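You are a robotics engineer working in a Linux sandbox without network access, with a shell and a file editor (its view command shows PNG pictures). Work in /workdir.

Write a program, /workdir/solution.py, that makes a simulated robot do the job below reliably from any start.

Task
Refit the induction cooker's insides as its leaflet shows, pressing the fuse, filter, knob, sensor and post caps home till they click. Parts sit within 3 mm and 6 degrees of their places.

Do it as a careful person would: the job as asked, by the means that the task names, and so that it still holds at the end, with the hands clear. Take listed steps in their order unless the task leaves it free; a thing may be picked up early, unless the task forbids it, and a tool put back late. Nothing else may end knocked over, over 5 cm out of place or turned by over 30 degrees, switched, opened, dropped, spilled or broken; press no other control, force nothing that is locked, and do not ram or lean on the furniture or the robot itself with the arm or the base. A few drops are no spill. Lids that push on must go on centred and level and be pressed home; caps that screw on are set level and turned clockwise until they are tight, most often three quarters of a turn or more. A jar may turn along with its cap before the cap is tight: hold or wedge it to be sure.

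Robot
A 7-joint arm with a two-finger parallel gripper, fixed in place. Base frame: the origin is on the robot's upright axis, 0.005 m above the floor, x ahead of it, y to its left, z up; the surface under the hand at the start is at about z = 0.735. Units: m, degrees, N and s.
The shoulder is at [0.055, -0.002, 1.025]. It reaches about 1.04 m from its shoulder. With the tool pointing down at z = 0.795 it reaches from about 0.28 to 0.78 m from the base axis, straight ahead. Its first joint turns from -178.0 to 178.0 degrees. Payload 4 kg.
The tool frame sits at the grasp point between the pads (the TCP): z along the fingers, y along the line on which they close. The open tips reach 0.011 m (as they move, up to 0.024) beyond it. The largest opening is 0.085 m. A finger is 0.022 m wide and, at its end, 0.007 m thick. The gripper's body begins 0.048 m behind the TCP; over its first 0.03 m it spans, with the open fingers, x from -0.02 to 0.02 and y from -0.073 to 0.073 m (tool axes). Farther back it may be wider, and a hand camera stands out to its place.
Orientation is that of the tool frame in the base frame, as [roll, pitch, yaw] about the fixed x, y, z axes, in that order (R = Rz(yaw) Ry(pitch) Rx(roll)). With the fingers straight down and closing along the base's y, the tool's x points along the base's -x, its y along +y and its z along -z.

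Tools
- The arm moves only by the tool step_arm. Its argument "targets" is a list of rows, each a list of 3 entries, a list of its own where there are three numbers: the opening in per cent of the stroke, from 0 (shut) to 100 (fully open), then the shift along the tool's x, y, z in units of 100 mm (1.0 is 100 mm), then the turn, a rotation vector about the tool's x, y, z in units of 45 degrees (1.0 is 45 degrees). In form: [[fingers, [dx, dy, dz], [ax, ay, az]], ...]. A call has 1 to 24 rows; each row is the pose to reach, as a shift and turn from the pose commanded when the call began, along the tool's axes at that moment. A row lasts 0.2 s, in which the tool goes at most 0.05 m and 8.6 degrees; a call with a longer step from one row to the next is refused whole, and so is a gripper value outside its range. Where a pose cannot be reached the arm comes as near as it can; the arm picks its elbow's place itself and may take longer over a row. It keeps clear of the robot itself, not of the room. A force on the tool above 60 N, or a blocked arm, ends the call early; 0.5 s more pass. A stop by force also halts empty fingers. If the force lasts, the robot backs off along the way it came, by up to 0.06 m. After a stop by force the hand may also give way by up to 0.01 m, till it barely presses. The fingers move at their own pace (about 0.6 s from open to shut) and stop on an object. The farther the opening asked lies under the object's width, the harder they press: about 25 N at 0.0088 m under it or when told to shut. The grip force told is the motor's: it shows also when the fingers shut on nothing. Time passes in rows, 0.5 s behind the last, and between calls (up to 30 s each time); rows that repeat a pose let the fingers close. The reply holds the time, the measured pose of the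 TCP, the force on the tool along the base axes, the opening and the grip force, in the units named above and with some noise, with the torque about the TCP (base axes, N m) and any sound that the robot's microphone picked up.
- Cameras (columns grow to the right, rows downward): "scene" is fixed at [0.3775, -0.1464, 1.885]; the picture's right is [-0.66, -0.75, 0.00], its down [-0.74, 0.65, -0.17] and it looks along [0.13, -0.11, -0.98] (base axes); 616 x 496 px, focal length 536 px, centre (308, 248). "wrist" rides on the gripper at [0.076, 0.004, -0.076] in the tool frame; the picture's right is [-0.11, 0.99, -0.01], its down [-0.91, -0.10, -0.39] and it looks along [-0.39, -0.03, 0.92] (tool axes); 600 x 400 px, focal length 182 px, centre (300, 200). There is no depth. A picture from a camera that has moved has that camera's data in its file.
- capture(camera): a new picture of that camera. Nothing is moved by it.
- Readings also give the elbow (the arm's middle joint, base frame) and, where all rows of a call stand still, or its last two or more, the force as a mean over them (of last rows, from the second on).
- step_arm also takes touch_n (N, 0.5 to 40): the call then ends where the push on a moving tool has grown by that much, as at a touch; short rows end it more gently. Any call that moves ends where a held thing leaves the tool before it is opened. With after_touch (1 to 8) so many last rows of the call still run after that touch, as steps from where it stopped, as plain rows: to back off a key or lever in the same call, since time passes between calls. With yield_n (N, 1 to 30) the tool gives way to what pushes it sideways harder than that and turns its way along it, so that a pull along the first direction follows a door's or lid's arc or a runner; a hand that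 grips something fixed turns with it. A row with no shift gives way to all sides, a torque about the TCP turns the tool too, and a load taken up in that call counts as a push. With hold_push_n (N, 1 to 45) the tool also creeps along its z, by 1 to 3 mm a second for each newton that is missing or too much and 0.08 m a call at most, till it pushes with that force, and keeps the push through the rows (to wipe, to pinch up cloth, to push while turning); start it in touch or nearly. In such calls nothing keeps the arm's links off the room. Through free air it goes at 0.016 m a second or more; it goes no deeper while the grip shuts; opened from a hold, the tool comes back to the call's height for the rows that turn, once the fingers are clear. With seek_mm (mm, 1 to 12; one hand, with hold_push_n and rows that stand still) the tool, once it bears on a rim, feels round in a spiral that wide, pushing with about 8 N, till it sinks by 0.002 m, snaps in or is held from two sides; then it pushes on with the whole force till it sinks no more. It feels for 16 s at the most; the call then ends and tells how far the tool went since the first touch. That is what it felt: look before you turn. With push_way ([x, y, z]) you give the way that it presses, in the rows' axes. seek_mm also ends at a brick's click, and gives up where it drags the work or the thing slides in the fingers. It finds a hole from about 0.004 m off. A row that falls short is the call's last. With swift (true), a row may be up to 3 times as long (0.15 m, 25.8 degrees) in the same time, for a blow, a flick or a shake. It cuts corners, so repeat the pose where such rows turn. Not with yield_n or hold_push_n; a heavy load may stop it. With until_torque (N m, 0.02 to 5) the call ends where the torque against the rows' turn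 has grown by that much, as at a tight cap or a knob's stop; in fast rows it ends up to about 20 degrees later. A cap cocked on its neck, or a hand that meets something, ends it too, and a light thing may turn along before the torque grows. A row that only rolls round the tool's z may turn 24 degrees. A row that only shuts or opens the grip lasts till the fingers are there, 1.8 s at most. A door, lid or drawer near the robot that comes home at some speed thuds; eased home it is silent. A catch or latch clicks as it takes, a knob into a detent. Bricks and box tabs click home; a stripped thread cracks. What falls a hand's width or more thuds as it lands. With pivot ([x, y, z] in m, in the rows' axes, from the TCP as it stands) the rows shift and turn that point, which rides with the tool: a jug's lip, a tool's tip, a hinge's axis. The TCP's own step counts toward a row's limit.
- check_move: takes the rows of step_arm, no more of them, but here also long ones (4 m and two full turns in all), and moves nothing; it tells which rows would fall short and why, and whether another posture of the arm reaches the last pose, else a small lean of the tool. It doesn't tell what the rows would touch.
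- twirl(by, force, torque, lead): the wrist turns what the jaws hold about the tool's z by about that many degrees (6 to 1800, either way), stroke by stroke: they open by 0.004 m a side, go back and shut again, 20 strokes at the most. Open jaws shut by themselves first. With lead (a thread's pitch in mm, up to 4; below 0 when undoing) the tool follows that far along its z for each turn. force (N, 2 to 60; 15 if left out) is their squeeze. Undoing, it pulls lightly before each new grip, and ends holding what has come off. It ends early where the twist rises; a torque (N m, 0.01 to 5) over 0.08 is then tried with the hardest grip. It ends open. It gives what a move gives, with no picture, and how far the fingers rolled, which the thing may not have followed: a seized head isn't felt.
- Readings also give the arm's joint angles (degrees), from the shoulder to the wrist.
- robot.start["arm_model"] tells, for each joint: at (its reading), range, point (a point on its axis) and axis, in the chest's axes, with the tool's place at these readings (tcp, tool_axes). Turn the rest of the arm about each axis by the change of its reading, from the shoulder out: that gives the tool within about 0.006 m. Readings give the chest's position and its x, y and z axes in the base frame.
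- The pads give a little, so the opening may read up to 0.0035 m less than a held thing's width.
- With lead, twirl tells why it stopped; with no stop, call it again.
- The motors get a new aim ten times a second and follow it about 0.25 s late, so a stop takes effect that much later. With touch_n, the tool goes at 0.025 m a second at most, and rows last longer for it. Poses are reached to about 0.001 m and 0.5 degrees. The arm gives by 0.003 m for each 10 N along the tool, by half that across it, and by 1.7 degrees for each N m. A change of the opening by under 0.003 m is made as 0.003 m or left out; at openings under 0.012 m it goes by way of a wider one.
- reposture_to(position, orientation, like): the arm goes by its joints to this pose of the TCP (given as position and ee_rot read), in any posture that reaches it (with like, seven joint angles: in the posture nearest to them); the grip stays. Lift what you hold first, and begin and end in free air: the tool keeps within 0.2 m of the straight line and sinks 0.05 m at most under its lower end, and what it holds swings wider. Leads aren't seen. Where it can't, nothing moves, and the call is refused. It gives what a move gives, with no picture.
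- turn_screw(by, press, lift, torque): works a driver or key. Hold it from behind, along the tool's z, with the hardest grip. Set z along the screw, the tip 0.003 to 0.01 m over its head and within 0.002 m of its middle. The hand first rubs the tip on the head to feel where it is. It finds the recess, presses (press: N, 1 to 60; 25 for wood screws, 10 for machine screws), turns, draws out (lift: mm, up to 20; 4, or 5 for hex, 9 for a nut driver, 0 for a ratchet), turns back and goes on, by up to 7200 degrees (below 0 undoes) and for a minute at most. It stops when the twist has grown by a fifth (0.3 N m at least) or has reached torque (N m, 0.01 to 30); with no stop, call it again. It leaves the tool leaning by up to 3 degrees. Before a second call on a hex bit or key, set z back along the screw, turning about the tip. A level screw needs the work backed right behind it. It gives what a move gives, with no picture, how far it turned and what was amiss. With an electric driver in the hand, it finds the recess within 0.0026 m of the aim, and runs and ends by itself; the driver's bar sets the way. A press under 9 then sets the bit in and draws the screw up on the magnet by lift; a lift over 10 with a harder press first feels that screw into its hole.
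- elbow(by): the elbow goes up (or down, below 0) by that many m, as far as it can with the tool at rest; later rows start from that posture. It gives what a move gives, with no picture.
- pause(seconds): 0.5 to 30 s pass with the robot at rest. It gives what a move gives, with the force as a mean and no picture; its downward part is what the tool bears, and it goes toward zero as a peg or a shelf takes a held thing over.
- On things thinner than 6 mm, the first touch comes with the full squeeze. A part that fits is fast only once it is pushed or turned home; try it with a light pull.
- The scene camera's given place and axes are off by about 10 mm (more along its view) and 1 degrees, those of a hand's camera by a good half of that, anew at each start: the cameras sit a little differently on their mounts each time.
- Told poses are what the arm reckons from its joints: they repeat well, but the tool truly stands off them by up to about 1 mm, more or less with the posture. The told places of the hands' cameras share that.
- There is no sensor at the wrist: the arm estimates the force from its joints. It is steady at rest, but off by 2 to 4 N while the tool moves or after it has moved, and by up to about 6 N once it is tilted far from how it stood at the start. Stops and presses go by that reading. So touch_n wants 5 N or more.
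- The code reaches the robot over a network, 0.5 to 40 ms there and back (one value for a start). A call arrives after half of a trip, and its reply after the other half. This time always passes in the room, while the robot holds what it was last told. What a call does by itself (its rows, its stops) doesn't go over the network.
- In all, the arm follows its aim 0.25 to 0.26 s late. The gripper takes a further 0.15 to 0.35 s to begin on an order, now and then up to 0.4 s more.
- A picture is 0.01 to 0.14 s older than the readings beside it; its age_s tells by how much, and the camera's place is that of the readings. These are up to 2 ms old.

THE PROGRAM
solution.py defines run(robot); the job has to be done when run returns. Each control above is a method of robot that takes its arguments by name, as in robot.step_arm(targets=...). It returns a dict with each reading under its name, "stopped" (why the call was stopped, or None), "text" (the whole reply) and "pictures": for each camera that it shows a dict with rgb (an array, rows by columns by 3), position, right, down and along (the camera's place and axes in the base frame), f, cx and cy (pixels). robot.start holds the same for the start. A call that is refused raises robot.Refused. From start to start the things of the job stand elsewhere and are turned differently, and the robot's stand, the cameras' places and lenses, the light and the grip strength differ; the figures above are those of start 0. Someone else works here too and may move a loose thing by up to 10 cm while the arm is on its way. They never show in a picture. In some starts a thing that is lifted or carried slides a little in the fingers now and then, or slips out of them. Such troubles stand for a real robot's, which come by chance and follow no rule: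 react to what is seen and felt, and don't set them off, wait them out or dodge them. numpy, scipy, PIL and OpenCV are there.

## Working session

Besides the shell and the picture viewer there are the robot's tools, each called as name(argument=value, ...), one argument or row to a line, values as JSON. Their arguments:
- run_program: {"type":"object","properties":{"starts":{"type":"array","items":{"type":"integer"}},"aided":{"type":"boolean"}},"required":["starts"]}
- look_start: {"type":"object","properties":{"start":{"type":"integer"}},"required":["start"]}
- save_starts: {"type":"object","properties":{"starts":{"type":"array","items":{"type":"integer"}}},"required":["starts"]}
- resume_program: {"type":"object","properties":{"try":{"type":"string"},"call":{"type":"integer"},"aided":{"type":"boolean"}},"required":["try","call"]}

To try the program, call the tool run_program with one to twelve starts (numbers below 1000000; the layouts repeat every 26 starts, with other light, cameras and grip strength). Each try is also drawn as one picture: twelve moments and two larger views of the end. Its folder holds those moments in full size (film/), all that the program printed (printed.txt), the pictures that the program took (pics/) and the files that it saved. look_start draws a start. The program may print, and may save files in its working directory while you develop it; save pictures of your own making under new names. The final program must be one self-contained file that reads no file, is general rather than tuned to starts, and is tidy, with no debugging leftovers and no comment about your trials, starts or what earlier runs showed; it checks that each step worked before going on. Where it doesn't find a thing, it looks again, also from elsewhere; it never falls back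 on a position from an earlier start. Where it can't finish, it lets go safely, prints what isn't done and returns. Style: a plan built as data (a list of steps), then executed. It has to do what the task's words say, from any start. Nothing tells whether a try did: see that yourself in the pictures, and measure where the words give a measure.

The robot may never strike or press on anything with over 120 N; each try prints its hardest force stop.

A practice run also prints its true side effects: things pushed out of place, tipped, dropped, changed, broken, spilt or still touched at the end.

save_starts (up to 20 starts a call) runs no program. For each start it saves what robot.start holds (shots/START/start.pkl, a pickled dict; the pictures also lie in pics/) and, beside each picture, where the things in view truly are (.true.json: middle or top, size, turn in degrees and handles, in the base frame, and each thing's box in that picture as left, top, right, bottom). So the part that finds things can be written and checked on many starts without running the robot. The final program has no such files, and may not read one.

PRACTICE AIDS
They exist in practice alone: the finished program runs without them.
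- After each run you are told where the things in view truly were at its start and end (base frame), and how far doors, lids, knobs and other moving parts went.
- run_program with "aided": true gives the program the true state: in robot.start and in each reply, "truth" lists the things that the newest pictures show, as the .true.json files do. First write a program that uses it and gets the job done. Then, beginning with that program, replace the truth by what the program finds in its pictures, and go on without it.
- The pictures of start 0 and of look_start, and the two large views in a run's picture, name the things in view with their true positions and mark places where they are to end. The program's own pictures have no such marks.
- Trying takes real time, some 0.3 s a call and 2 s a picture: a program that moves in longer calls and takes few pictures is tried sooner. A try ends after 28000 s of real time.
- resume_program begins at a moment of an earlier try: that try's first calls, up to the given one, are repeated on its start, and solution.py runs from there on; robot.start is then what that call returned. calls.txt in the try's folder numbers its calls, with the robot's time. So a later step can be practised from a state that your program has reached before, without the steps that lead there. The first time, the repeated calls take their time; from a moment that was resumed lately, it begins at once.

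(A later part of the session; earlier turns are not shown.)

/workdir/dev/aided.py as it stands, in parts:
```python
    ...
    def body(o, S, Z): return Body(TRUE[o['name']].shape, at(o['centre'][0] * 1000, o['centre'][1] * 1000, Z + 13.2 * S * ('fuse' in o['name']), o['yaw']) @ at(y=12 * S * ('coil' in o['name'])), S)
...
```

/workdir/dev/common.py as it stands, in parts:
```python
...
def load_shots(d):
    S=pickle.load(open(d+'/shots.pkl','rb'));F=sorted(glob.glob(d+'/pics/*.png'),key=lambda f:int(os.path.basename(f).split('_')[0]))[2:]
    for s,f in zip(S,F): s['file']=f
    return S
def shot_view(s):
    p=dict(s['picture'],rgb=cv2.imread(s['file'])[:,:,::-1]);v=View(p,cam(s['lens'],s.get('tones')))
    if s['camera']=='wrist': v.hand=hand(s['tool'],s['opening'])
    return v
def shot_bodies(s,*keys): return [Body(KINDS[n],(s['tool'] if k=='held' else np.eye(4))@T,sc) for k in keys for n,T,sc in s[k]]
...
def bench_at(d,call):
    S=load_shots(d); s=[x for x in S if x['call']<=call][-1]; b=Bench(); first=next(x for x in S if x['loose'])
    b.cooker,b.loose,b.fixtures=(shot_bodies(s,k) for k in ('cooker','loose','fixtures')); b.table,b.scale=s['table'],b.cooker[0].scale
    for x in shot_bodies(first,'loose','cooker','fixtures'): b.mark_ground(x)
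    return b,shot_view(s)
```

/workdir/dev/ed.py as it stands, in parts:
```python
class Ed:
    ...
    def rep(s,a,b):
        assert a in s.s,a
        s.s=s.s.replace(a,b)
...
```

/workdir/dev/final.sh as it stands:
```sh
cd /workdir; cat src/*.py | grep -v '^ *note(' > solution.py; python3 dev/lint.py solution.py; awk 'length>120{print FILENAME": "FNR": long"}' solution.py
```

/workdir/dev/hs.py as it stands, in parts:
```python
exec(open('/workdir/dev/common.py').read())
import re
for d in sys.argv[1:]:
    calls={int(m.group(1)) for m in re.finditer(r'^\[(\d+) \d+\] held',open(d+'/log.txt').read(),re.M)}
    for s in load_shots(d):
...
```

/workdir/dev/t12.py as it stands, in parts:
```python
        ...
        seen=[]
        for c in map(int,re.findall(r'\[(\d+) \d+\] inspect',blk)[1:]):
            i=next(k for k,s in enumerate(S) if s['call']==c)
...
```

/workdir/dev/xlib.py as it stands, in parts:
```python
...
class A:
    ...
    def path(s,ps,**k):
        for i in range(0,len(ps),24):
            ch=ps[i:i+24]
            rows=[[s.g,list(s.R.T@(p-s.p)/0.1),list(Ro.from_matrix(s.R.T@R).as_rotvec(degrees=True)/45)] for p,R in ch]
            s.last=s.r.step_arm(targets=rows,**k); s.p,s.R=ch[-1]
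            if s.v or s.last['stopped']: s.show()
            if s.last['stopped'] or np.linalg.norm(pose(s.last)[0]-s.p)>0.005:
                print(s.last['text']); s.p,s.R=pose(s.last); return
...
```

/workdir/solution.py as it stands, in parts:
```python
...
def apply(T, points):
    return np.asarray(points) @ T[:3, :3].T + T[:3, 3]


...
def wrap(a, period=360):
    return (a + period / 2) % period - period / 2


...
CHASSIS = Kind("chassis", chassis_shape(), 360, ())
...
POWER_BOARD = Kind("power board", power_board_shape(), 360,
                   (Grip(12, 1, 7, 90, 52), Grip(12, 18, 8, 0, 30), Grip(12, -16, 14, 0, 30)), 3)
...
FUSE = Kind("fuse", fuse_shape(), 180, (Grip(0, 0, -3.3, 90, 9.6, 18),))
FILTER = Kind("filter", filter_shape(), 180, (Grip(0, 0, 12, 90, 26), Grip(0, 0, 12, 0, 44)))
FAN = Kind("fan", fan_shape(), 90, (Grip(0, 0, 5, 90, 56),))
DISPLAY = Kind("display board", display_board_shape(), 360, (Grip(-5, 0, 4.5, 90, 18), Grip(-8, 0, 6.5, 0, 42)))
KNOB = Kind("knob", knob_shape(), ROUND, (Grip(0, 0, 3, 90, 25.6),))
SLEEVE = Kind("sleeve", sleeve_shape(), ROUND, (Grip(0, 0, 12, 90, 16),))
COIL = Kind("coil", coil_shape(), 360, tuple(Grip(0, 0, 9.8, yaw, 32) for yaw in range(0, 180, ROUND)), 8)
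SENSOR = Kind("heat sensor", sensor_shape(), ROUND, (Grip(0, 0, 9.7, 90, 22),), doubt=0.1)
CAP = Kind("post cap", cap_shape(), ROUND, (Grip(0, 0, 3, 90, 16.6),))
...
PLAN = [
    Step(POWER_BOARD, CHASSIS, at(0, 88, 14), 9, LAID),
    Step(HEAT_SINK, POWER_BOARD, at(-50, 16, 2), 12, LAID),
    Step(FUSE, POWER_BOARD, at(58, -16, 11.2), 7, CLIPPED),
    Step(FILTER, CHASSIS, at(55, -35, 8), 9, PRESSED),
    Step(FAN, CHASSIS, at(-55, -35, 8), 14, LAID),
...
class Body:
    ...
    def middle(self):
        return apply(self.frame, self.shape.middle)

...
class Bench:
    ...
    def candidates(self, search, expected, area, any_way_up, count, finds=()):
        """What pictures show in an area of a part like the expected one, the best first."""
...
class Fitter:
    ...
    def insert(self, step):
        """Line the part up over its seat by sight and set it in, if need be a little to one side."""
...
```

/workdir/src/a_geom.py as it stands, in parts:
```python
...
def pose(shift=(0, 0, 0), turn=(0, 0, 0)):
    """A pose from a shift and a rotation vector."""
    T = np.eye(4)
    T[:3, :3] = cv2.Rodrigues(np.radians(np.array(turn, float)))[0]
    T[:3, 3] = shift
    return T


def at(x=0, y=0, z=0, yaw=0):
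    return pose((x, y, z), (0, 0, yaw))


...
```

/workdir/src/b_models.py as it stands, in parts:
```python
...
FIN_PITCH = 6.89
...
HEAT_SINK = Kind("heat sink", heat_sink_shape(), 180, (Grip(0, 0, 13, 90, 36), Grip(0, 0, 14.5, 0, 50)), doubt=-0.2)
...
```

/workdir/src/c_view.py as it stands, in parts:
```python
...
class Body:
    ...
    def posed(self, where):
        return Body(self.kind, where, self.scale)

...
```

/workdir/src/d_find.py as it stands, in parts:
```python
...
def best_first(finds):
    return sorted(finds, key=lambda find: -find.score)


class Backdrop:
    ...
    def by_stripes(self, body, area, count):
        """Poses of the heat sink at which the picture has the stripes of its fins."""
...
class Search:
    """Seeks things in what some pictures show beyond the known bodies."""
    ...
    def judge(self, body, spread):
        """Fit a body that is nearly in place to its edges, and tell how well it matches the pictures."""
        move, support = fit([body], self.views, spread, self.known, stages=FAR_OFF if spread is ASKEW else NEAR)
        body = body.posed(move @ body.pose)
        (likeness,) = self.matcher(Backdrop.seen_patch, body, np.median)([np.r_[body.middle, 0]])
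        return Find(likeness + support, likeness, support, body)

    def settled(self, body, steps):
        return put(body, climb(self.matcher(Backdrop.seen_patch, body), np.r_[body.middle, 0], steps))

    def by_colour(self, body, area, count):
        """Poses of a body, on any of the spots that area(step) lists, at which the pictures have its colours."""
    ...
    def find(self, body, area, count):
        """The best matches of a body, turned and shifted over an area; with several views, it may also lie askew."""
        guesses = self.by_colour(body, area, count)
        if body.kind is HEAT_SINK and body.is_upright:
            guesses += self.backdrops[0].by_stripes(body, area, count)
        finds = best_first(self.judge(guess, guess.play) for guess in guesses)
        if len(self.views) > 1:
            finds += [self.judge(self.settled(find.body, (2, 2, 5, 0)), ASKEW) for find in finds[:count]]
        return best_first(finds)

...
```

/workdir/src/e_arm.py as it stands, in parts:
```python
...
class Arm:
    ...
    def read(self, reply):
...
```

```bash
cd /workdir && export OMP_NUM_THREADS=1 && cat > /tmp/t2.py <<'E'
exec(open('/workdir/dev/common.py').read())
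import re
for d in sys.argv[1:]:
    L=open(d+'/log.txt').read();L=L[L.index('===== heat sink'):]
    c=int(re.search(r'\[(\d+) \d+\] inspect',L).group(1));S=load_shots(d);k=[i for i,s in enumerate(S) if s['call']==c][0]
    s,n=S[k],S[k+1];part=[b for b in shot_bodies(n,'loose') if b.kind is HEAT_SINK][0]
    others=[b for b in shot_bodies(s,'cooker','loose','fixtures') if b.kind is not HEAT_SINK]
    se=Search([shot_view(s)],others)
    print(d[5:],*['%.2f+%.2f'%se.judge(part.posed(part.pose@at(j*FIN_PITCH*part.scale)),part.play)[1:3] for j in (-1,0,1)])
E
python3 /tmp/t2.py runs/038_* runs/037_start5[2-7]
```

```text
038_start64 0.32+0.62 0.49+0.78 0.30+0.62
038_start65 0.37+0.60 0.52+0.72 0.39+0.58
038_start66 0.37+0.54 0.40+0.62 0.52+0.75
038_start67 0.20+0.63 0.38+0.75 0.28+0.60
038_start68 0.59+0.60 0.76+0.75 0.63+0.58
038_start69 0.37+0.37 0.45+0.68 0.43+0.35
038_start70 0.59+0.50 0.74+0.62 0.64+0.48
038_start71 0.28+0.70 0.41+0.80 0.25+0.67
038_start72 0.16+0.64 0.24+0.79 0.07+0.63
038_start73 0.54+0.63 0.72+0.72 0.60+0.58
038_start74 0.31+0.68 0.49+0.84 0.32+0.66
038_start75 0.22+0.71 0.42+0.84 0.28+0.68
037_start52 0.36+0.64 0.55+0.78 0.42+0.61
037_start53 0.20+0.61 0.36+0.77 0.20+0.60
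037_start54 0.34+0.67 0.57+0.82 0.38+0.63
037_start55 0.36+0.65 0.53+0.80 0.31+0.68
037_start56 0.28+0.66 0.47+0.78 0.37+0.61
037_start57 0.41+0.64 0.55+0.75 0.42+0.60
```

```bash
cd /workdir && export OMP_NUM_THREADS=1 && cat > /tmp/e.py <<'E'
import sys; sys.path.insert(0,'dev')
from ed import Ed
with Ed('src/d_find.py') as e:
    e.rep('''        guesses = self.by_colour(body, area, count)
        if body.kind is HEAT_SINK and body.is_upright:
            guesses += self.backdrops[0].by_stripes(body, area, count)
        finds = best_first(self.judge(guess, guess.play) for guess in guesses)
''','''        finds = self.ranked(self.by_colour(body, area, count))
        if body.kind is HEAT_SINK and body.is_upright:
            finds = self.ranked(self.backdrops[0].by_stripes(body, area, count), finds)
            fins_off = [body.posed(find.body.pose @ at(fins * FIN_PITCH * body.scale))
                        for find in finds[:1] for fins in (-2, -1, 1, 2)]
            finds = self.ranked(fins_off, finds)
''')
    e.rep('''    def settled(self, body, steps):''','''    def ranked(self, guesses, finds=()):
        return best_first([*finds, *(self.judge(guess, guess.play) for guess in guesses)])

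    def settled(self, body, steps):''')
E
python3 /tmp/e.py; cat > /tmp/t3.py <<'E'
exec(open('/workdir/dev/common.py').read())
b,view=bench_at('runs/038_start66',64)
b0,_=bench_at('runs/038_start66',59);part=[x for x in b0.loose if x.kind is HEAT_SINK][0]
f=b.candidates(Search([view],b.others()),part,partial(disc,np.r_[part.middle[:2],b.table],25),False,6)
for x in f[:3]: print(np.array(x[:3]),x.body.middle)
E
python3 /tmp/t3.py; sh dev/final.sh; grep -n "note\|true_offset\|pickle\|open(" solution.py; grep -n '#' solution.py | grep -v '# -----'; cp -r src /tmp/src_039
```

```text
[1.47 0.52 0.75] [ 606.37 -287.07  749.24]
[1.23 0.4  0.62] [ 600.39 -290.08  749.24]
[1.19 0.55 0.45] [ 607.57 -286.55  749.24]
unused ['run']
no such attr set() unused attr {'__init__', 'run'}
1760:        """After a mishap: put down what the hand still holds, or note where it fell, and go up."""
338:# A grip: its middle, the lowest height for the fingertips, the direction they close in, the width they hold,
339:# and the least lean of the hand (upright pads could jam between the fuse's end caps).
341:# A kind of part looks the same after a turn by its period; round parts are tried at every ROUND degrees.
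342:# Its doubt is how much better than others it has to match a picture: it may have look-alikes, or the table's colour.
363:# A step: the part, what it goes on, its seat there, the height above the seat at which they meet, and how it is
364:# made to click: not at all, pressed from above once it is let go, or clipped in while it is still held.
594:# The stages of a fit, each with the windows (pixels) in which edges are sought.
1078:# A hold: the tool's pose in the part's frame, the width it grips, the opening on the way there, and how awkward it is.
1349:        yield [raised(T, 4) for T in upright]  # the fingertips may reach a little under a part that is turned over
1359:# Views of the chassis: the hand's roll, lean, height over the table and distance from the middle.
1362:# Close looks at a part: the hand's rolls, how far around it is sought and the score that it needs.
1381:        self.upset = False  # the step's part has been touched, so it may lie anyhow
1382:        self.balked = False  # it would not click, so it is to be set in anew
1384:    # ---- moving
1440:    # ---- looking
1572:        if part.kind is COIL:  # its round hub may roll between the pads
1584:        if norm(slide) < 2.5:  # one view cannot tell a slight shift downward from one along the pads
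1590:    # ---- handling
1649:        for _ in range(3):  # the force reading is rough, so an early touch counts only if it recurs
```

run_program(
  starts=[76,77,104,1301,2602,3903,5204,6505,7806,9107,10408,11709],
)

```text
start 76: the program ran to its end; ended at 923 s after 655 calls; force stops 0; side effects: none; picture: runs/039_start76/film.png
truly, at the start (base frame, m): cooker chassis middle [0.428, -0.52, 0.777], turned -151.0 degrees; power board middle [0.712, -0.378, 0.761], turned 5.0 degrees; heat sink middle [0.581, -0.317, 0.76], turned -150.0 degrees; cooling fan middle [0.612, -0.237, 0.756], turned 167.0 degrees; display board middle [0.501, -0.222, 0.757], turned -144.0 degrees; induction coil middle [0.209, -0.739, 0.756], turned -178.0 degrees; blue sleeve middle [0.227, -0.434, 0.761], turned -92.0 degrees; blue sleeve middle [0.249, -0.552, 0.761], turned 133.0 degrees; blue sleeve middle [0.062, -0.658, 0.761], turned -71.0 degrees; ceramic fuse middle [0.696, -0.208, 0.76], turned -117.0 degrees; mains filter middle [0.37, -0.32, 0.759], turned -92.0 degrees; red dial knob middle [0.62, -0.108, 0.754], turned 45.0 degrees; heat sensor middle [0.022, -0.66, 0.756], turned -157.0 degrees; green post cap middle [0.162, -0.586, 0.754], turned 50.0 degrees; green post cap middle [0.546, -0.262, 0.754], turned 168.0 degrees; green post cap middle [0.057, -0.603, 0.754], turned -100.0 degrees
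truly, at the end (base frame, m): cooker chassis middle [0.428, -0.52, 0.777], turned -151.0 degrees; power board middle [0.472, -0.597, 0.775], turned -151.0 degrees; heat sink middle [0.523, -0.586, 0.776], turned -151.0 degrees; cooling fan middle [0.46, -0.461, 0.764], turned 119.0 degrees; display board middle [0.371, -0.417, 0.771], turned -151.0 degrees; induction coil middle [0.427, -0.516, 0.803], turned -151.0 degrees; blue sleeve middle [0.367, -0.592, 0.779], turned 138.0 degrees; blue sleeve middle [0.388, -0.448, 0.779], turned 10.0 degrees; ceramic fuse middle [0.412, -0.611, 0.773], turned 29.0 degrees; mains filter middle [0.362, -0.516, 0.767], turned 29.0 degrees; red dial knob middle [0.331, -0.439, 0.778], turned 93.0 degrees; heat sensor middle [0.433, -0.528, 0.813], turned -125.0 degrees; green post cap middle [0.367, -0.592, 0.807], turned 11.0 degrees; green post cap middle [0.522, -0.505, 0.807], turned -145.0 degrees; green post cap middle [0.388, -0.448, 0.807], turned -50.0 degrees
Mishap: the filter does not lie as it was seen.
All parts are fitted.

start 77: the program ran to its end; ended at 900 s after 642 calls; force stops 0; side effects: none; picture: runs/039_start77/film.png
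truly, at the start (base frame, m): cooker chassis middle [0.501, -0.116, 0.77], turned 94.0 degrees; power board middle [0.715, 0.233, 0.755], turned 69.0 degrees; heat sink middle [0.673, 0.077, 0.753], turned -145.0 degrees; cooling fan middle [0.471, 0.057, 0.75], turned -109.0 degrees; display board middle [0.389, 0.137, 0.751], turned -94.0 degrees; induction coil middle [0.601, -0.448, 0.75], turned 75.0 degrees; blue sleeve middle [0.403, -0.619, 0.755], turned -113.0 degrees; blue sleeve middle [0.712, -0.017, 0.755], turned 31.0 degrees; blue sleeve middle [0.489, -0.336, 0.755], turned -30.0 degrees; ceramic fuse middle [0.392, -0.506, 0.754], turned 99.0 degrees; mains filter middle [0.457, 0.237, 0.753], turned -103.0 degrees; red dial knob middle [0.482, -0.492, 0.749], turned -36.0 degrees; heat sensor middle [0.529, -0.62, 0.75], turned 132.0 degrees; green post cap middle [0.609, 0.18, 0.749], turned -56.0 degrees; green post cap middle [0.4, -0.393, 0.749], turned -14.0 degrees; green post cap middle [0.443, -0.342, 0.749], turned 27.0 degrees
truly, at the end (base frame, m): cooker chassis middle [0.502, -0.116, 0.77], turned 94.0 degrees; power board middle [0.42, -0.122, 0.768], turned 94.0 degrees; heat sink middle [0.409, -0.17, 0.769], turned 94.0 degrees; cooling fan middle [0.538, -0.165, 0.758], turned -86.0 degrees; display board middle [0.611, -0.109, 0.764], turned 94.0 degrees; induction coil middle [0.505, -0.116, 0.793], turned 94.0 degrees; blue sleeve middle [0.477, -0.2, 0.772], turned 170.0 degrees; blue sleeve middle [0.465, -0.036, 0.772], turned 1.0 degrees; ceramic fuse middle [0.431, -0.067, 0.766], turned -86.0 degrees; mains filter middle [0.531, -0.063, 0.761], turned 94.0 degrees; red dial knob middle [0.608, -0.067, 0.77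], turned -75.0 degrees; heat sensor middle [0.493, -0.116, 0.802], turned -161.0 degrees; green post cap middle [0.465, -0.036, 0.797], turned -143.0 degrees; green post cap middle [0.577, -0.111, 0.797], turned 25.0 degrees; green post cap middle [0.477, -0.2, 0.797], turned -12.0 degrees
Mishap: the arm was stopped on its way (stopped in row 13: the held thing left the tool; the commanded pose is now the measured one).
All parts are fitted.

start 104: the program ran to its end; ended at 833 s after 603 calls; force stops 0; side effects: none; picture: runs/039_start104/film.png
truly, at the start (base frame, m): cooker chassis middle [0.476, -0.34, 0.768], turned -131.0 degrees; power board middle [0.776, -0.272, 0.75], turned -131.0 degrees; heat sink middle [0.624, -0.158, 0.749], turned 41.0 degrees; cooling fan middle [0.71, -0.165, 0.745], turned 71.0 degrees; display board middle [0.559, -0.072, 0.746], turned -129.0 degrees; induction coil middle [0.387, -0.653, 0.745], turned 39.0 degrees; blue sleeve middle [0.304, -0.433, 0.75], turned 13.0 degrees; blue sleeve middle [0.264, -0.387, 0.75], turned -106.0 degrees; blue sleeve middle [0.251, -0.553, 0.75], turned 167.0 degrees; ceramic fuse middle [0.786, -0.06, 0.749], turned -100.0 degrees; mains filter middle [0.682, -0.093, 0.748], turned 33.0 degrees; red dial knob middle [0.191, -0.557, 0.743], turned -71.0 degrees; heat sensor middle [0.729, 0.078, 0.745], turned 133.0 degrees; green post cap middle [0.314, -0.793, 0.743], turned -67.0 degrees; green post cap middle [0.242, -0.612, 0.743], turned 168.0 degrees; green post cap middle [0.273, -0.511, 0.743], turned 155.0 degrees
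truly, at the end (base frame, m): cooker chassis middle [0.477, -0.34, 0.768], turned -131.0 degrees; power board middle [0.548, -0.401, 0.765], turned -131.0 degrees; heat sink middle [0.596, -0.372, 0.767], turned 49.0 degrees; cooling fan middle [0.487, -0.27, 0.754], turned 49.0 degrees; display board middle [0.381, -0.257, 0.761], turned -131.0 degrees; induction coil middle [0.474, -0.337, 0.794], turned -131.0 degrees; blue sleeve middle [0.442, -0.435, 0.77], turned -98.0 degrees; blue sleeve middle [0.411, -0.282, 0.77], turned -165.0 degrees; ceramic fuse middle [0.494, -0.437, 0.763], turned 49.0 degrees; mains filter middle [0.409, -0.36, 0.757], turned -131.0 degrees; red dial knob middle [0.349, -0.294, 0.768], turned -127.0 degrees; heat sensor middle [0.484, -0.346, 0.805], turned 93.0 degrees; green post cap middle [0.441, -0.435, 0.799], turned -74.0 degrees; green post cap middle [0.411, -0.283, 0.799], turned -157.0 degrees; green post cap middle [0.565, -0.291, 0.799], turned -125.0 degrees
All parts are fitted.

start 1301: the program ran to its end; ended at 797 s after 580 calls; force stops 0; side effects: none; picture: runs/039_start1301/film.png
truly, at the start (base frame, m): cooker chassis middle [0.38, -0.457, 0.772], turned -134.0 degrees; power board middle [0.679, -0.336, 0.755], turned 69.0 degrees; heat sink middle [0.556, -0.315, 0.753], turned -154.0 degrees; cooling fan middle [0.601, -0.133, 0.75], turned 42.0 degrees; display board middle [0.46, -0.208, 0.75], turned -156.0 degrees; induction coil middle [0.16, -0.695, 0.75], turned 58.0 degrees; blue sleeve middle [0.169, -0.473, 0.755], turned 160.0 degrees; blue sleeve middle [-0.011, -0.606, 0.755], turned -60.0 degrees; blue sleeve middle [0.029, -0.545, 0.755], turned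 8.0 degrees; ceramic fuse middle [0.066, -0.515, 0.754], turned 102.0 degrees; mains filter middle [0.475, -0.264, 0.753], turned 50.0 degrees; red dial knob middle [0.614, -0.264, 0.748], turned 117.0 degrees; heat sensor middle [0.119, -0.434, 0.75], turned -104.0 degrees; green post cap middle [0.53, -0.247, 0.748], turned -170.0 degrees; green post cap middle [0.307, -0.265, 0.748], turned 34.0 degrees; green post cap middle [0.163, -0.392, 0.748], turned -149.0 degrees
truly, at the end (base frame, m): cooker chassis middle [0.38, -0.457, 0.772], turned -134.0 degrees; power board middle [0.448, -0.523, 0.77], turned -134.0 degrees; heat sink middle [0.498, -0.496, 0.771], turned 46.0 degrees; cooling fan middle [0.393, -0.388, 0.758], turned 46.0 degrees; display board middle [0.289, -0.369, 0.765], turned -134.0 degrees; induction coil middle [0.377, -0.454, 0.799], turned -134.0 degrees; blue sleeve middle [0.339, -0.55, 0.774], turned -136.0 degrees; blue sleeve middle [0.317, -0.396, 0.774], turned 60.0 degrees; ceramic fuse middle [0.393, -0.556, 0.767], turned 46.0 degrees; mains filter middle [0.311, -0.473, 0.762], turned -134.0 degrees; red dial knob middle [0.255, -0.404, 0.773], turned 6.0 degrees; heat sensor middle [0.387, -0.464, 0.81], turned -85.0 degrees; green post cap middle [0.317, -0.396, 0.803], turned 162.0 degrees; green post cap middle [0.471, -0.413, 0.803], turned 96.0 degrees; green post cap middle [0.34, -0.55, 0.803], turned -175.0 degrees; fuse rest middle [0.066, -0.515, 0.747], turned -78.0 degrees
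All parts are fitted.

start 2602: the program ran to its end; ended at 1050 s after 725 calls; force stops 0; side effects: none; picture: runs/039_start2602/film.png
truly, at the start (base frame, m): cooker chassis middle [0.409, -0.522, 0.779], turned -149.0 degrees; power board middle [0.681, -0.389, 0.763], turned -146.0 degrees; heat sink middle [0.541, -0.353, 0.762], turned -136.0 degrees; cooling fan middle [0.661, -0.154, 0.759], turned 110.0 degrees; display board middle [0.547, -0.211, 0.759], turned -153.0 degrees; induction coil middle [0.284, -0.743, 0.759], turned 127.0 degrees; blue sleeve middle [0.097, -0.59, 0.763], turned -160.0 degrees; blue sleeve middle [0.618, -0.302, 0.763], turned 84.0 degrees; blue sleeve middle [0.118, -0.643, 0.763], turned 155.0 degrees; ceramic fuse middle [0.772, -0.458, 0.762], turned -102.0 degrees; mains filter middle [0.177, -0.5, 0.761], turned -76.0 degrees; red dial knob middle [0.189, -0.622, 0.757], turned 174.0 degrees; heat sensor middle [0.368, -0.318, 0.759], turned 7.0 degrees; green post cap middle [0.207, -0.564, 0.757], turned -4.0 degrees; green post cap middle [0.02, -0.637, 0.757], turned 137.0 degrees; green post cap middle [0.678, -0.249, 0.757], turned -94.0 degrees
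truly, at the end (base frame, m): cooker chassis middle [0.409, -0.522, 0.779], turned -149.0 degrees; power board middle [0.452, -0.594, 0.777], turned -149.0 degrees; heat sink middle [0.502, -0.583, 0.778], turned -150.0 degrees; cooling fan middle [0.438, -0.466, 0.766], turned 30.0 degrees; display board middle [0.352, -0.425, 0.773], turned -149.0 degrees; induction coil middle [0.407, -0.519, 0.803], turned -149.0 degrees; blue sleeve middle [0.352, -0.593, 0.781], turned -127.0 degrees; blue sleeve middle [0.369, -0.454, 0.781], turned 173.0 degrees; ceramic fuse middle [0.397, -0.609, 0.775], turned -149.0 degrees; mains filter middle [0.346, -0.52, 0.769], turned -149.0 degrees; red dial knob middle [0.314, -0.447, 0.78], turned 108.0 degrees; heat sensor middle [0.413, -0.53, 0.813], turned -15.0 degrees; green post cap middle [0.352, -0.592, 0.807], turned -63.0 degrees; green post cap middle [0.369, -0.454, 0.807], turned -170.0 degrees; green post cap middle [0.498, -0.506, 0.807], turned -75.0 degrees
Mishap: the hand cannot get at the fuse.
Mishap: the fingers did not close on the fuse.
All parts are fitted.

start 3903: the program ran to its end; ended at 794 s after 590 calls; force stops 0; side effects: none; picture: runs/039_start3903/film.png
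truly, at the start (base frame, m): cooker chassis middle [0.43, -0.431, 0.773], turned -143.0 degrees; power board middle [0.722, -0.274, 0.758], turned -141.0 degrees; heat sink middle [0.584, -0.236, 0.756], turned 68.0 degrees; cooling fan middle [0.687, -0.084, 0.753], turned -33.0 degrees; display board middle [0.396, -0.194, 0.754], turned -144.0 degrees; induction coil middle [0.178, -0.697, 0.753], turned 67.0 degrees; blue sleeve middle [0.256, -0.43, 0.758], turned -12.0 degrees; blue sleeve middle [0.232, -0.504, 0.758], turned 124.0 degrees; blue sleeve middle [0.303, -0.51, 0.758], turned 24.0 degrees; ceramic fuse middle [0.498, -0.231, 0.757], turned 143.0 degrees; mains filter middle [0.559, -0.163, 0.756], turned 24.0 degrees; red dial knob middle [0.146, -0.433, 0.752], turned 118.0 degrees; heat sensor middle [0.247, -0.322, 0.753], turned 105.0 degrees; green post cap middle [0.208, -0.459, 0.752], turned -47.0 degrees; green post cap middle [0.318, -0.589, 0.752], turned 21.0 degrees; green post cap middle [0.382, -0.63, 0.752], turned 0.0 degrees
truly, at the end (base frame, m): cooker chassis middle [0.429, -0.43, 0.773], turned -143.0 degrees; power board middle [0.48, -0.498, 0.771], turned -144.0 degrees; heat sink middle [0.528, -0.482, 0.772], turned -144.0 degrees; cooling fan middle [0.452, -0.372, 0.761], turned -53.0 degrees; display board middle [0.362, -0.339, 0.767], turned -143.0 degrees; induction coil middle [0.427, -0.428, 0.797], turned -143.0 degrees; blue sleeve middle [0.381, -0.506, 0.775], turned 76.0 degrees; blue sleeve middle [0.383, -0.367, 0.775], turned 75.0 degrees; ceramic fuse middle [0.426, -0.519, 0.769], turned 36.0 degrees; mains filter middle [0.367, -0.435, 0.764], turned -143.0 degrees; red dial knob middle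 [0.327, -0.365, 0.774], turned 49.0 degrees; heat sensor middle [0.435, -0.438, 0.807], turned 112.0 degrees; green post cap middle [0.516, -0.405, 0.801], turned 53.0 degrees; green post cap middle [0.383, -0.368, 0.801], turned 52.0 degrees; green post cap middle [0.38, -0.506, 0.801], turned 112.0 degrees
All parts are fitted.

start 5204: the program ran to its end; ended at 828 s after 602 calls; force stops 0; side effects: none; picture: runs/039_start5204/film.png
truly, at the start (base frame, m): cooker chassis middle [0.512, -0.401, 0.764], turned -123.0 degrees; power board middle [0.791, -0.264, 0.747], turned -142.0 degrees; heat sink middle [0.682, 0.049, 0.746], turned -114.0 degrees; cooling fan middle [0.624, -0.223, 0.742], turned 177.0 degrees; display board middle [0.55, -0.07, 0.742], turned -143.0 degrees; induction coil middle [0.309, -0.669, 0.742], turned -112.0 degrees; blue sleeve middle [0.3, -0.516, 0.747], turned 164.0 degrees; blue sleeve middle [0.294, -0.34, 0.747], turned -42.0 degrees; blue sleeve middle [0.359, -0.56, 0.747], turned -9.0 degrees; ceramic fuse middle [0.55, -0.19, 0.746], turned 45.0 degrees; mains filter middle [0.099, -0.563, 0.745], turned -123.0 degrees; red dial knob middle [0.206, -0.449, 0.74], turned -21.0 degrees; heat sensor middle [0.686, -0.08, 0.742], turned 34.0 degrees; green post cap middle [0.384, -0.233, 0.74], turned 140.0 degrees; green post cap middle [0.203, -0.533, 0.74], turned 60.0 degrees; green post cap middle [0.161, -0.557, 0.74], turned 164.0 degrees
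truly, at the end (base frame, m): cooker chassis middle [0.513, -0.401, 0.764], turned -123.0 degrees; power board middle [0.59, -0.451, 0.762], turned -123.0 degrees; heat sink middle [0.632, -0.416, 0.763], turned 57.0 degrees; cooling fan middle [0.513, -0.333, 0.75], turned 147.0 degrees; display board middle [0.409, -0.334, 0.757], turned -123.0 degrees; induction coil middle [0.51, -0.399, 0.79], turned -123.0 degrees; blue sleeve middle [0.492, -0.498, 0.766], turned 175.0 degrees; blue sleeve middle [0.441, -0.355, 0.766], turned 7.0 degrees; ceramic fuse middle [0.543, -0.493, 0.759], turned -123.0 degrees; mains filter middle [0.45, -0.43, 0.754], turned -123.0 degrees; red dial knob middle [0.383, -0.374, 0.765], turned -69.0 degrees; heat sensor middle [0.522, -0.407, 0.801], turned -13.0 degrees; green post cap middle [0.592, -0.342, 0.794], turned -162.0 degrees; green post cap middle [0.492, -0.498, 0.794], turned 42.0 degrees; green post cap middle [0.441, -0.355, 0.794], turned -169.0 degrees
All parts are fitted.

start 6505: the program ran to its end; ended at 881 s after 628 calls; force stops 0; side effects: none; picture: runs/039_start6505/film.png
truly, at the start (base frame, m): cooker chassis middle [0.614, -0.203, 0.77], turned 172.0 degrees; power board middle [0.721, 0.132, 0.753], turned 86.0 degrees; heat sink middle [0.574, 0.025, 0.752], turned 167.0 degrees; cooling fan middle [0.51, 0.273, 0.748], turned -126.0 degrees; display board middle [0.477, 0.097, 0.749], turned -104.0 degrees; induction coil middle [0.662, -0.614, 0.748], turned 49.0 degrees; blue sleeve middle [0.537, 0.085, 0.754], turned -44.0 degrees; blue sleeve middle [0.491, -0.482, 0.754], turned -54.0 degrees; blue sleeve middle [0.453, -0.292, 0.754], turned -112.0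 degrees; ceramic fuse middle [0.576, 0.15, 0.752], turned 85.0 degrees; mains filter middle [0.789, -0.18, 0.752], turned -8.0 degrees; red dial knob middle [0.821, -0.023, 0.747], turned -78.0 degrees; heat sensor middle [0.426, -0.553, 0.748], turned 76.0 degrees; green post cap middle [0.446, -0.075, 0.747], turned 170.0 degrees; green post cap middle [0.432, -0.136, 0.747], turned 126.0 degrees; green post cap middle [0.525, -0.423, 0.747], turned 164.0 degrees
truly, at the end (base frame, m): cooker chassis middle [0.614, -0.203, 0.77], turned 172.0 degrees; power board middle [0.602, -0.292, 0.768], turned 172.0 degrees; heat sink middle [0.65, -0.315, 0.769], turned 172.0 degrees; cooling fan middle [0.675, -0.176, 0.757], turned 172.0 degrees; display board middle [0.63, -0.085, 0.763], turned 172.0 degrees; induction coil middle [0.615, -0.199, 0.795], turned 172.0 degrees; blue sleeve middle [0.521, -0.225, 0.772], turned -32.0 degrees; blue sleeve middle [0.625, -0.121, 0.772], turned -117.0 degrees; ceramic fuse middle [0.546, -0.267, 0.765], turned 172.0 degrees; mains filter middle [0.564, -0.16, 0.76], turned -8.0 degrees; red dial knob middle [0.585, -0.079, 0.771], turned -85.0 degrees; heat sensor middle [0.613, -0.213, 0.806], turned 113.0 degrees; green post cap middle [0.698, -0.249, 0.799], turned 162.0 degrees; green post cap middle [0.521, -0.224, 0.799], turned 143.0 degrees; green post cap middle [0.625, -0.121, 0.799], turned 130.0 degrees
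Mishap: the display board does not lie as it was seen.
All parts are fitted.

start 7806: the program ran to its end; ended at 915 s after 659 calls; force stops 0; side effects: none; picture: runs/039_start7806/film.png
truly, at the start (base frame, m): cooker chassis middle [0.419, -0.402, 0.762], turned -143.0 degrees; power board middle [0.797, -0.276, 0.746], turned -155.0 degrees; heat sink middle [0.571, -0.241, 0.744], turned 24.0 degrees; cooling fan middle [0.507, -0.184, 0.741], turned -110.0 degrees; display board middle [0.467, -0.074, 0.741], turned -135.0 degrees; induction coil middle [0.31, -0.652, 0.741], turned -149.0 degrees; blue sleeve middle [0.15, -0.454, 0.746], turned -128.0 degrees; blue sleeve middle [0.149, -0.729, 0.746], turned -68.0 degrees; blue sleeve middle [0.078, -0.508, 0.746], turned -105.0 degrees; ceramic fuse middle [0.708, -0.199, 0.745], turned 149.0 degrees; mains filter middle [0.646, -0.124, 0.744], turned -146.0 degrees; red dial knob middle [0.305, -0.247, 0.739], turned 14.0 degrees; heat sensor middle [0.624, -0.327, 0.741], turned 50.0 degrees; green post cap middle [0.139, -0.509, 0.739], turned -118.0 degrees; green post cap middle [0.359, -0.17, 0.739], turned -13.0 degrees; green post cap middle [0.07, -0.475, 0.739], turned 146.0 degrees
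truly, at the end (base frame, m): cooker chassis middle [0.419, -0.402, 0.762], turned -143.0 degrees; power board middle [0.474, -0.476, 0.76], turned -144.0 degrees; heat sink middle [0.525, -0.458, 0.762], turned 36.0 degrees; cooling fan middle [0.443, -0.339, 0.749], turned -143.0 degrees; display board middle [0.346, -0.306, 0.756], turned -143.0 degrees; induction coil middle [0.418, -0.399, 0.788], turned -143.0 degrees; blue sleeve middle [0.513, -0.375, 0.765], turned -75.0 degrees; blue sleeve middle [0.367, -0.484, 0.765], turned -59.0 degrees; blue sleeve middle [0.369, -0.335, 0.765], turned -54.0 degrees; ceramic fuse middle [0.416, -0.498, 0.758], turned 36.0 degrees; mains filter middle [0.352, -0.408, 0.752], turned 37.0 degrees; red dial knob middle [0.309, -0.333, 0.763], turned 128.0 degrees; heat sensor middle [0.426, -0.41, 0.799], turned 33.0 degrees; green post cap middle [0.513, -0.375, 0.792], turned -34.0 degrees; green post cap middle [0.369, -0.335, 0.792], turned 132.0 degrees; green post cap middle [0.367, -0.484, 0.792], turned 144.0 degrees
Mishap: the arm was stopped on its way (stopped in row 8: the held thing left the tool; the commanded pose is now the measured one).
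All parts are fitted.

start 9107: the program ran to its end; ended at 770 s after 567 calls; force stops 0; side effects: none; picture: runs/039_start9107/film.png
truly, at the start (base frame, m): cooker chassis middle [0.351, -0.427, 0.774], turned -144.0 degrees; power board middle [0.672, -0.292, 0.758], turned -128.0 degrees; heat sink middle [0.54, -0.159, 0.757], turned -118.0 degrees; cooling fan middle [0.564, -0.01, 0.753], turned 172.0 degrees; display board middle [0.424, -0.142, 0.754], turned -121.0 degrees; induction coil middle [0.282, -0.807, 0.753], turned -131.0 degrees; blue sleeve middle [0.194, -0.549, 0.758], turned -45.0 degrees; blue sleeve middle [0.541, -0.559, 0.758], turned 13.0 degrees; blue sleeve middle [0.147, -0.51, 0.758], turned -124.0 degrees; ceramic fuse middle [0.457, -0.251, 0.757], turned 66.0 degrees; mains filter middle [0.643, -0.15, 0.756], turned 9.0 degrees; red dial knob middle [0.341, -0.2, 0.752], turned -154.0 degrees; heat sensor middle [0.396, -0.649, 0.753], turned -103.0 degrees; green post cap middle [0.147, -0.587, 0.752], turned -135.0 degrees; green post cap middle [0.093, -0.645, 0.752], turned -75.0 degrees; green post cap middle [0.243, -0.556, 0.752], turned 134.0 degrees
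truly, at the end (base frame, m): cooker chassis middle [0.351, -0.427, 0.774], turned -144.0 degrees; power board middle [0.402, -0.497, 0.772], turned -143.0 degrees; heat sink middle [0.452, -0.48, 0.773], turned -143.0 degrees; cooling fan middle [0.374, -0.367, 0.761], turned 126.0 degrees; display board middle [0.282, -0.334, 0.768], turned -144.0 degrees; induction coil middle [0.349, -0.424, 0.799], turned -144.0 degrees; blue sleeve middle [0.3, -0.506, 0.776], turned -40.0 degrees; blue sleeve middle [0.302, -0.362, 0.776], turned -18.0 degrees; ceramic fuse middle [0.347, -0.519, 0.77], turned 37.0 degrees; mains filter middle [0.286, -0.432, 0.764], turned -143.0 degrees; red dial knob middle [0.246, -0.36, 0.775], turned -84.0 degrees; heat sensor middle [0.356, -0.435, 0.809], turned -67.0 degrees; green post cap middle [0.3, -0.506, 0.803], turned 171.0 degrees; green post cap middle [0.303, -0.363, 0.803], turned -42.0 degrees; green post cap middle [0.44, -0.402, 0.803], turned -130.0 degrees
Mishap: the sleeve does not lie as it was seen.
All parts are fitted.

start 10408: the program ran to its end; ended at 904 s after 641 calls; force stops 0; side effects: none; picture: runs/039_start10408/film.png
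truly, at the start (base frame, m): cooker chassis middle [0.435, -0.447, 0.767], turned -141.0 degrees; power board middle [0.78, -0.318, 0.749], turned 69.0 degrees; heat sink middle [0.661, -0.272, 0.748], turned 45.0 degrees; cooling fan middle [0.686, -0.108, 0.744], turned 127.0 degrees; display board middle [0.544, -0.164, 0.744], turned -137.0 degrees; induction coil middle [0.277, -0.652, 0.744], turned -150.0 degrees; blue sleeve middle [0.659, -0.478, 0.749], turned -76.0 degrees; blue sleeve middle [0.261, -0.487, 0.749], turned 91.0 degrees; blue sleeve middle [0.584, -0.261, 0.749], turned -80.0 degrees; ceramic fuse middle [0.626, -0.19, 0.748], turned 92.0 degrees; mains filter middle [0.768, -0.165, 0.747], turned -159.0 degrees; red dial knob middle [0.095, -0.646, 0.742], turned 35.0 degrees; heat sensor middle [0.14, -0.582, 0.744], turned -41.0 degrees; green post cap middle [0.2, -0.538, 0.742], turned -92.0 degrees; green post cap middle [0.22, -0.462, 0.742], turned 75.0 degrees; green post cap middle [0.143, -0.522, 0.742], turned 78.0 degrees
truly, at the end (base frame, m): cooker chassis middle [0.435, -0.447, 0.767], turned -141.0 degrees; power board middle [0.495, -0.52, 0.764], turned -141.0 degrees; heat sink middle [0.548, -0.5, 0.766], turned 40.0 degrees; cooling fan middle [0.458, -0.38, 0.752], turned 129.0 degrees; display board middle [0.356, -0.348, 0.76], turned -141.0 degrees; induction coil middle [0.434, -0.444, 0.794], turned -141.0 degrees; blue sleeve middle [0.38, -0.379, 0.769], turned -111.0 degrees; blue sleeve middle [0.384, -0.534, 0.769], turned 146.0 degrees; ceramic fuse middle [0.435, -0.547, 0.762], turned 39.0 degrees; mains filter middle [0.365, -0.455, 0.756], turned 39.0 degrees; red dial knob middle [0.318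, -0.379, 0.767], turned -12.0 degrees; heat sensor middle [0.443, -0.454, 0.805], turned -5.0 degrees; green post cap middle [0.384, -0.535, 0.798], turned -124.0 degrees; green post cap middle [0.532, -0.414, 0.798], turned 159.0 degrees; green post cap middle [0.38, -0.379, 0.798], turned 102.0 degrees
All parts are fitted.

start 11709: the program ran to its end; ended at 903 s after 633 calls; force stops 0; side effects: none; picture: runs/039_start11709/film.png
truly, at the start (base frame, m): cooker chassis middle [0.409, -0.356, 0.765], turned 36.0 degrees; power board middle [0.666, -0.252, 0.748], turned -126.0 degrees; heat sink middle [0.723, -0.057, 0.746], turned -53.0 degrees; cooling fan middle [0.627, 0.009, 0.743], turned -23.0 degrees; display board middle [0.459, -0.08, 0.743], turned -138.0 degrees; induction coil middle [0.244, -0.689, 0.743], turned 109.0 degrees; blue sleeve middle [0.029, -0.678, 0.748], turned 0.0 degrees; blue sleeve middle [0.541, -0.14, 0.748], turned -49.0 degrees; blue sleeve middle [0.131, -0.521, 0.748], turned 155.0 degrees; ceramic fuse middle [0.658, -0.079, 0.747], turned 49.0 degrees; mains filter middle [-0.035, -0.594, 0.746], turned -58.0 degrees; red dial knob middle [0.06, -0.527, 0.741], turned -163.0 degrees; heat sensor middle [0.112, -0.607, 0.743], turned 100.0 degrees; green post cap middle [0.562, -0.249, 0.741], turned 103.0 degrees; green post cap middle [0.062, -0.489, 0.741], turned -10.0 degrees; green post cap middle [0.104, -0.442, 0.741], turned 177.0 degrees
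truly, at the end (base frame, m): cooker chassis middle [0.409, -0.356, 0.765], turned 36.0 degrees; power board middle [0.354, -0.28, 0.762], turned 36.0 degrees; heat sink middle [0.301, -0.297, 0.764], turned 36.0 degrees; cooling fan middle [0.384, -0.419, 0.751], turned -53.0 degrees; display board middle [0.482, -0.455, 0.758], turned 36.0 degrees; induction coil middle [0.411, -0.359, 0.791], turned 36.0 degrees; blue sleeve middle [0.46, -0.424, 0.767], turned 54.0 degrees; blue sleeve middle [0.313, -0.383, 0.767], turned -86.0 degrees; ceramic fuse middle [0.413, -0.258, 0.76], turned 36.0 degrees; mains filter middle [0.478, -0.351, 0.754], turned 36.0 degrees; red dial knob middle [0.52, -0.427, 0.766], turned -30.0 degrees; heat sensor middle [0.403, -0.347, 0.802], turned 138.0 degrees; green post cap middle [0.314, -0.382, 0.795], turned 138.0 degrees; green post cap middle [0.46, -0.425, 0.795], turned 34.0 degrees; green post cap middle [0.464, -0.273, 0.795], turned -68.0 degrees
Mishap: the heat sensor does not lie as it was seen.
All parts are fitted.
```

```bash
cd /workdir && export OMP_NUM_THREADS=1 && cat > /tmp/end.txt <<'E'
76: C 428 -520 777 -151;P 472 -597 775 -151;H 523 -586 776 -151;F 460 -461 764 119;D 371 -417 771 -151;I 427 -516 803 -151;S 367 -592 779;S 388 -448 779;U 412 -611 773 29;M 362 -516 767 29;K 331 -439 778;N 433 -528 813;G 367 -592 807;G 522 -505 807;G 388 -448 807
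77: C 502 -116 770 94;P 420 -122 768 94;H 409 -170 769 94;F 538 -165 758 -86;D 611 -109 764 94;I 505 -116 793 94;S 477 -200 772;S 465 -36 772;U 431 -67 766 -86;M 531 -63 761 94;K 608 -67 770;N 493 -116 802;G 465 -36 797;G 577 -111 797;G 477 -200 797
104: C 477 -340 768 -131;P 548 -401 765 -131;H 596 -372 767 49;F 487 -270 754 49;D 381 -257 761 -131;I 474 -337 794 -131;S 442 -435 770;S 411 -282 770;U 494 -437 763 49;M 409 -360 757 -131;K 349 -294 768;N 484 -346 805;G 441 -435 799;G 411 -283 799;G 565 -291 799
1301: C 380 -457 772 -134;P 448 -523 770 -134;H 498 -496 771 46;F 393 -388 758 46;D 289 -369 765 -134;I 377 -454 799 -134;S 339 -550 774;S 317 -396 774;U 393 -556 767 46;M 311 -473 762 -134;K 255 -404 773;N 387 -464 810;G 317 -396 803;G 471 -413 803;G 340 -550 803
2602: C 409 -522 779 -149;P 452 -594 777 -149;H 502 -583 778 -150;F 438 -466 766 30;D 352 -425 773 -149;I 407 -519 803 -149;S 352 -593 781;S 369 -454 781;U 397 -609 775 -149;M 346 -520 769 -149;K 314 -447 780;N 413 -530 813;G 352 -592 807;G 369 -454 807;G 498 -506 807
3903: C 429 -430 773 -143;P 480 -498 771 -144;H 528 -482 772 -144;F 452 -372 761 -53;D 362 -339 767 -143;I 427 -428 797 -143;S 381 -506 775;S 383 -367 775;U 426 -519 769 36;M 367 -435 764 -143;K 327 -365 774;N 435 -438 807;G 516 -405 801;G 383 -368 801;G 380 -506 801
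5204: C 513 -401 764 -123;P 590 -451 762 -123;H 632 -416 763 57;F 513 -333 750 147;D 409 -334 757 -123;I 510 -399 790 -123;S 492 -498 766;S 441 -355 766;U 543 -493 759 -123;M 450 -430 754 -123;K 383 -374 765;N 522 -407 801;G 592 -342 794;G 492 -498 794;G 441 -355 794
6505: C 614 -203 770 172;P 602 -292 768 172;H 650 -315 769 172;F 675 -176 757 172;D 630 -85 763 172;I 615 -199 795 172;S 521 -225 772;S 625 -121 772;U 546 -267 765 172;M 564 -160 760 -8;K 585 -79 771;N 613 -213 806;G 698 -249 799;G 521 -224 799;G 625 -121 799
7806: C 419 -402 762 -143;P 474 -476 760 -144;H 525 -458 762 36;F 443 -339 749 -143;D 346 -306 756 -143;I 418 -399 788 -143;S 513 -375 765;S 367 -484 765;S 369 -335 765;U 416 -498 758 36;M 352 -408 752 37;K 309 -333 763;N 426 -410 799;G 513 -375 792;G 369 -335 792;G 367 -484 792
9107: C 351 -427 774 -144;P 402 -497 772 -143;H 452 -480 773 -143;F 374 -367 761 126;D 282 -334 768 -144;I 349 -424 799 -144;S 300 -506 776;S 302 -362 776;U 347 -519 770 37;M 286 -432 764 -143;K 246 -360 775;N 356 -435 809;G 300 -506 803;G 303 -363 803;G 440 -402 803
10408: C 435 -447 767 -141;P 495 -520 764 -141;H 548 -500 766 40;F 458 -380 752 129;D 356 -348 760 -141;I 434 -444 794 -141;S 380 -379 769;S 384 -534 769;U 435 -547 762 39;M 365 -455 756 39;K 318 -379 767;N 443 -454 805;G 384 -535 798;G 532 -414 798;G 380 -379 798
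11709: C 409 -356 765 36;P 354 -280 762 36;H 301 -297 764 36;F 384 -419 751 -53;D 482 -455 758 36;I 411 -359 791 36;S 460 -424 767;S 313 -383 767;U 413 -258 760 36;M 478 -351 754 36;K 520 -427 766;N 403 -347 802;G 314 -382 795;G 460 -425 795;G 464 -273 795
E
cat > dev/endcheck.py <<'E'
exec(open('/workdir/dev/common.py').read())
K=dict(P=POWER_BOARD,H=HEAT_SINK,F=FAN,D=DISPLAY,I=COIL,S=SLEEVE,U=FUSE,M=FILTER,K=KNOB,N=SENSOR,G=CAP)
def seat(s): return s.seat if s.host is CHASSIS else seat(next(t for t in PLAN if t.kind is s.host))@s.seat
for l in open('/tmp/end.txt'):
    n,r=l.split(':');R=[x.split() for x in r.split(';')];C=at(*map(float,R[0][1:]));out=[]
    for sc in np.arange(.9,1.1,.002):
        e=[min(norm(apply(inv(C),[*map(float,x[1:4])])-sc*(apply(seat(s),s.kind.shape.middle)-CHASSIS.shape.middle)) for s in PLAN if s.kind is K[x[0]]) for x in R[1:]]
        out.append((np.sum(np.square(e)),sc,max(e),K[R[1+np.argmax(e)][0]].name))
    a=max(abs(wrap(float(x[4])-float(R[0][4]),K[x[0]].period)) for x in R[1:] if len(x)>4)
    print(n,'scale %.3f  worst %.1f mm (%s)'%min(out)[1:],' worst turn',a,' parts listed',len(R)-1)
E
python3 dev/endcheck.py; cmp solution.py runs/039_start77/solution.py && echo same; head -5 runs/039_start77/calls.txt; grep -n -i "left the tool" runs/039_start{77,7806}/calls.txt | cut -c1-200; ls runs/039_start77/pics | head -5
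```

```text
76 scale 1.010  worst 1.7 mm (post cap)  worst turn 0.0  parts listed 14
77 scale 0.934  worst 1.0 mm (heat sink)  worst turn 0.0  parts listed 14
104 scale 1.078  worst 1.5 mm (heat sink)  worst turn 0.0  parts listed 14
1301 scale 1.080  worst 1.2 mm (filter)  worst turn 0.0  parts listed 14
2602 scale 0.964  worst 1.4 mm (fuse)  worst turn 1.0  parts listed 14
3903 scale 0.964  worst 1.5 mm (heat sensor)  worst turn 1.0  parts listed 14
5204 scale 1.052  worst 1.6 mm (heat sink)  worst turn 0.0  parts listed 14
6505 scale 1.018  worst 1.3 mm (sleeve)  worst turn 0.0  parts listed 14
7806 scale 1.036  worst 2.0 mm (heat sink)  worst turn 1.0  parts listed 15
9107 scale 0.994  worst 1.7 mm (sleeve)  worst turn 1.0  parts listed 14
10408 scale 1.082  worst 2.0 mm (heat sensor)  worst turn 1.0  parts listed 14
11709 scale 1.056  worst 1.5 mm (heat sink)  worst turn 1.0  parts listed 14
same
1 5.4 s reposture_to
2 9.4 s step_arm
3 9.4 s capture
4 21.9 s step_arm
5 23.6 s step_arm
000_scene.json
000_scene.png
000_wrist.json
000_wrist.png
004_scene.json
```

```bash
cd /workdir && export OMP_NUM_THREADS=1 && cat > /tmp/t4.py <<'E'
import re,glob,cv2,numpy as np
ims=[]
for n in (77,7806,2602,76,6505,9107,11709):
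    d=f'runs/039_start{n}';L=[l.split() for l in open(d+'/calls.txt')]
    s=''.join({'step_arm':'s','capture':'c','pause':'p'}.get(l[3],'r') for l in L)
    hits=[(m.start()+1,m.end(),m.group().count('c')) for m in re.finditer(r'(s{1,3}pc){6,}',s) if m.start()>30]
    print(n,hits,[int(f.split('/')[-1].split('_')[0]) for f in sorted(glob.glob(d+'/pics/*scene.png'))])
E
python3 /tmp/t4.py; cat dev/show.py
```

```text
77 [(178, 201, 7), (326, 349, 7), (415, 464, 15), (507, 529, 7), (551, 573, 7), (596, 618, 7)] [0, 4, 33]
7806 [(60, 83, 7), (182, 206, 7), (216, 239, 7), (249, 272, 7), (332, 355, 7), (366, 389, 7), (420, 469, 15), (479, 501, 7), (568, 590, 7)] [0, 4, 30]
2602 [(60, 83, 7), (103, 124, 6), (139, 162, 7), (188, 233, 13), (245, 268, 7), (324, 347, 7), (357, 380, 7), (401, 425, 7), (437, 460, 7), (471, 494, 7), (505, 528, 7), (538, 568, 9), (590, 612, 7), (635, 657, 7)] [0, 4, 30, 118, 121, 162, 192]
76 [(54, 99, 13), (109, 132, 7), (189, 220, 9), (243, 266, 7), (276, 299, 7), (356, 379, 7), (390, 413, 7), (459, 482, 7), (536, 558, 7), (568, 590, 7), (611, 633, 7)] [0, 4, 30, 41]
6505 [(62, 85, 7), (143, 167, 7), (237, 268, 9), (278, 301, 7), (325, 348, 7), (359, 382, 7), (393, 416, 7), (508, 530, 7), (551, 573, 7), (583, 606, 7)] [0, 4, 34]
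9107 [(59, 82, 7), (92, 115, 7), (195, 218, 7), (228, 251, 7), (287, 318, 9), (329, 352, 7), (363, 386, 7), (433, 456, 7), (468, 490, 7), (500, 523, 7), (533, 556, 7)] [0, 4, 30]
11709 [(95, 118, 7), (295, 318, 7), (443, 466, 7), (497, 519, 7)] [0, 4, 30]
exec(open('/workdir/dev/common.py').read())
# show.py run first last [cols] [scale]
S=[s for s in load_shots(sys.argv[1]) if int(sys.argv[2])<=s['call']<=int(sys.argv[3])];ims=[];sc=float(sys.argv[5]) if len(sys.argv)>5 else 1
for s in S:
    im=cv2.imread(s['file']);im=cv2.resize(im[::-1,::-1] if s['camera']=='wrist' else im,(int(600*sc),int(400*sc)),interpolation=cv2.INTER_AREA if sc<=1 else cv2.INTER_CUBIC);cv2.putText(im,str(s['call']),(5,15),0,.5,(0,255,255));ims.append(im)
sheet(ims,int(sys.argv[4]) if len(sys.argv)>4 else 3)
```

```bash
cd /workdir && cat > /tmp/t5.py <<'E'
import glob,cv2,numpy as np
ims=[]
for n,calls in ((77,(424,430,436,442)),(7806,(429,435,441,447)),(2602,(106,118,162,192))):
    F={int(f.split('/')[-1].split('_')[0]):f for f in glob.glob(f'runs/039_start{n}/pics/*.png')}
    for c in calls:
        k=min(F,key=lambda k:abs(k-c));im=cv2.imread(F[k])
        im=im[::-1,::-1] if 'wrist' in F[k] else im
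        im=cv2.resize(im,(450,300),interpolation=cv2.INTER_AREA);cv2.putText(im,f'{n}:{k}',(5,15),0,.5,(0,255,255));ims.append(im)
cv2.imwrite('v/final_mishaps.png',np.vstack([np.hstack(ims[i:i+4]) for i in range(0,12,4)]))
E
python3 /tmp/t5.py
```

```text
(no output)
```

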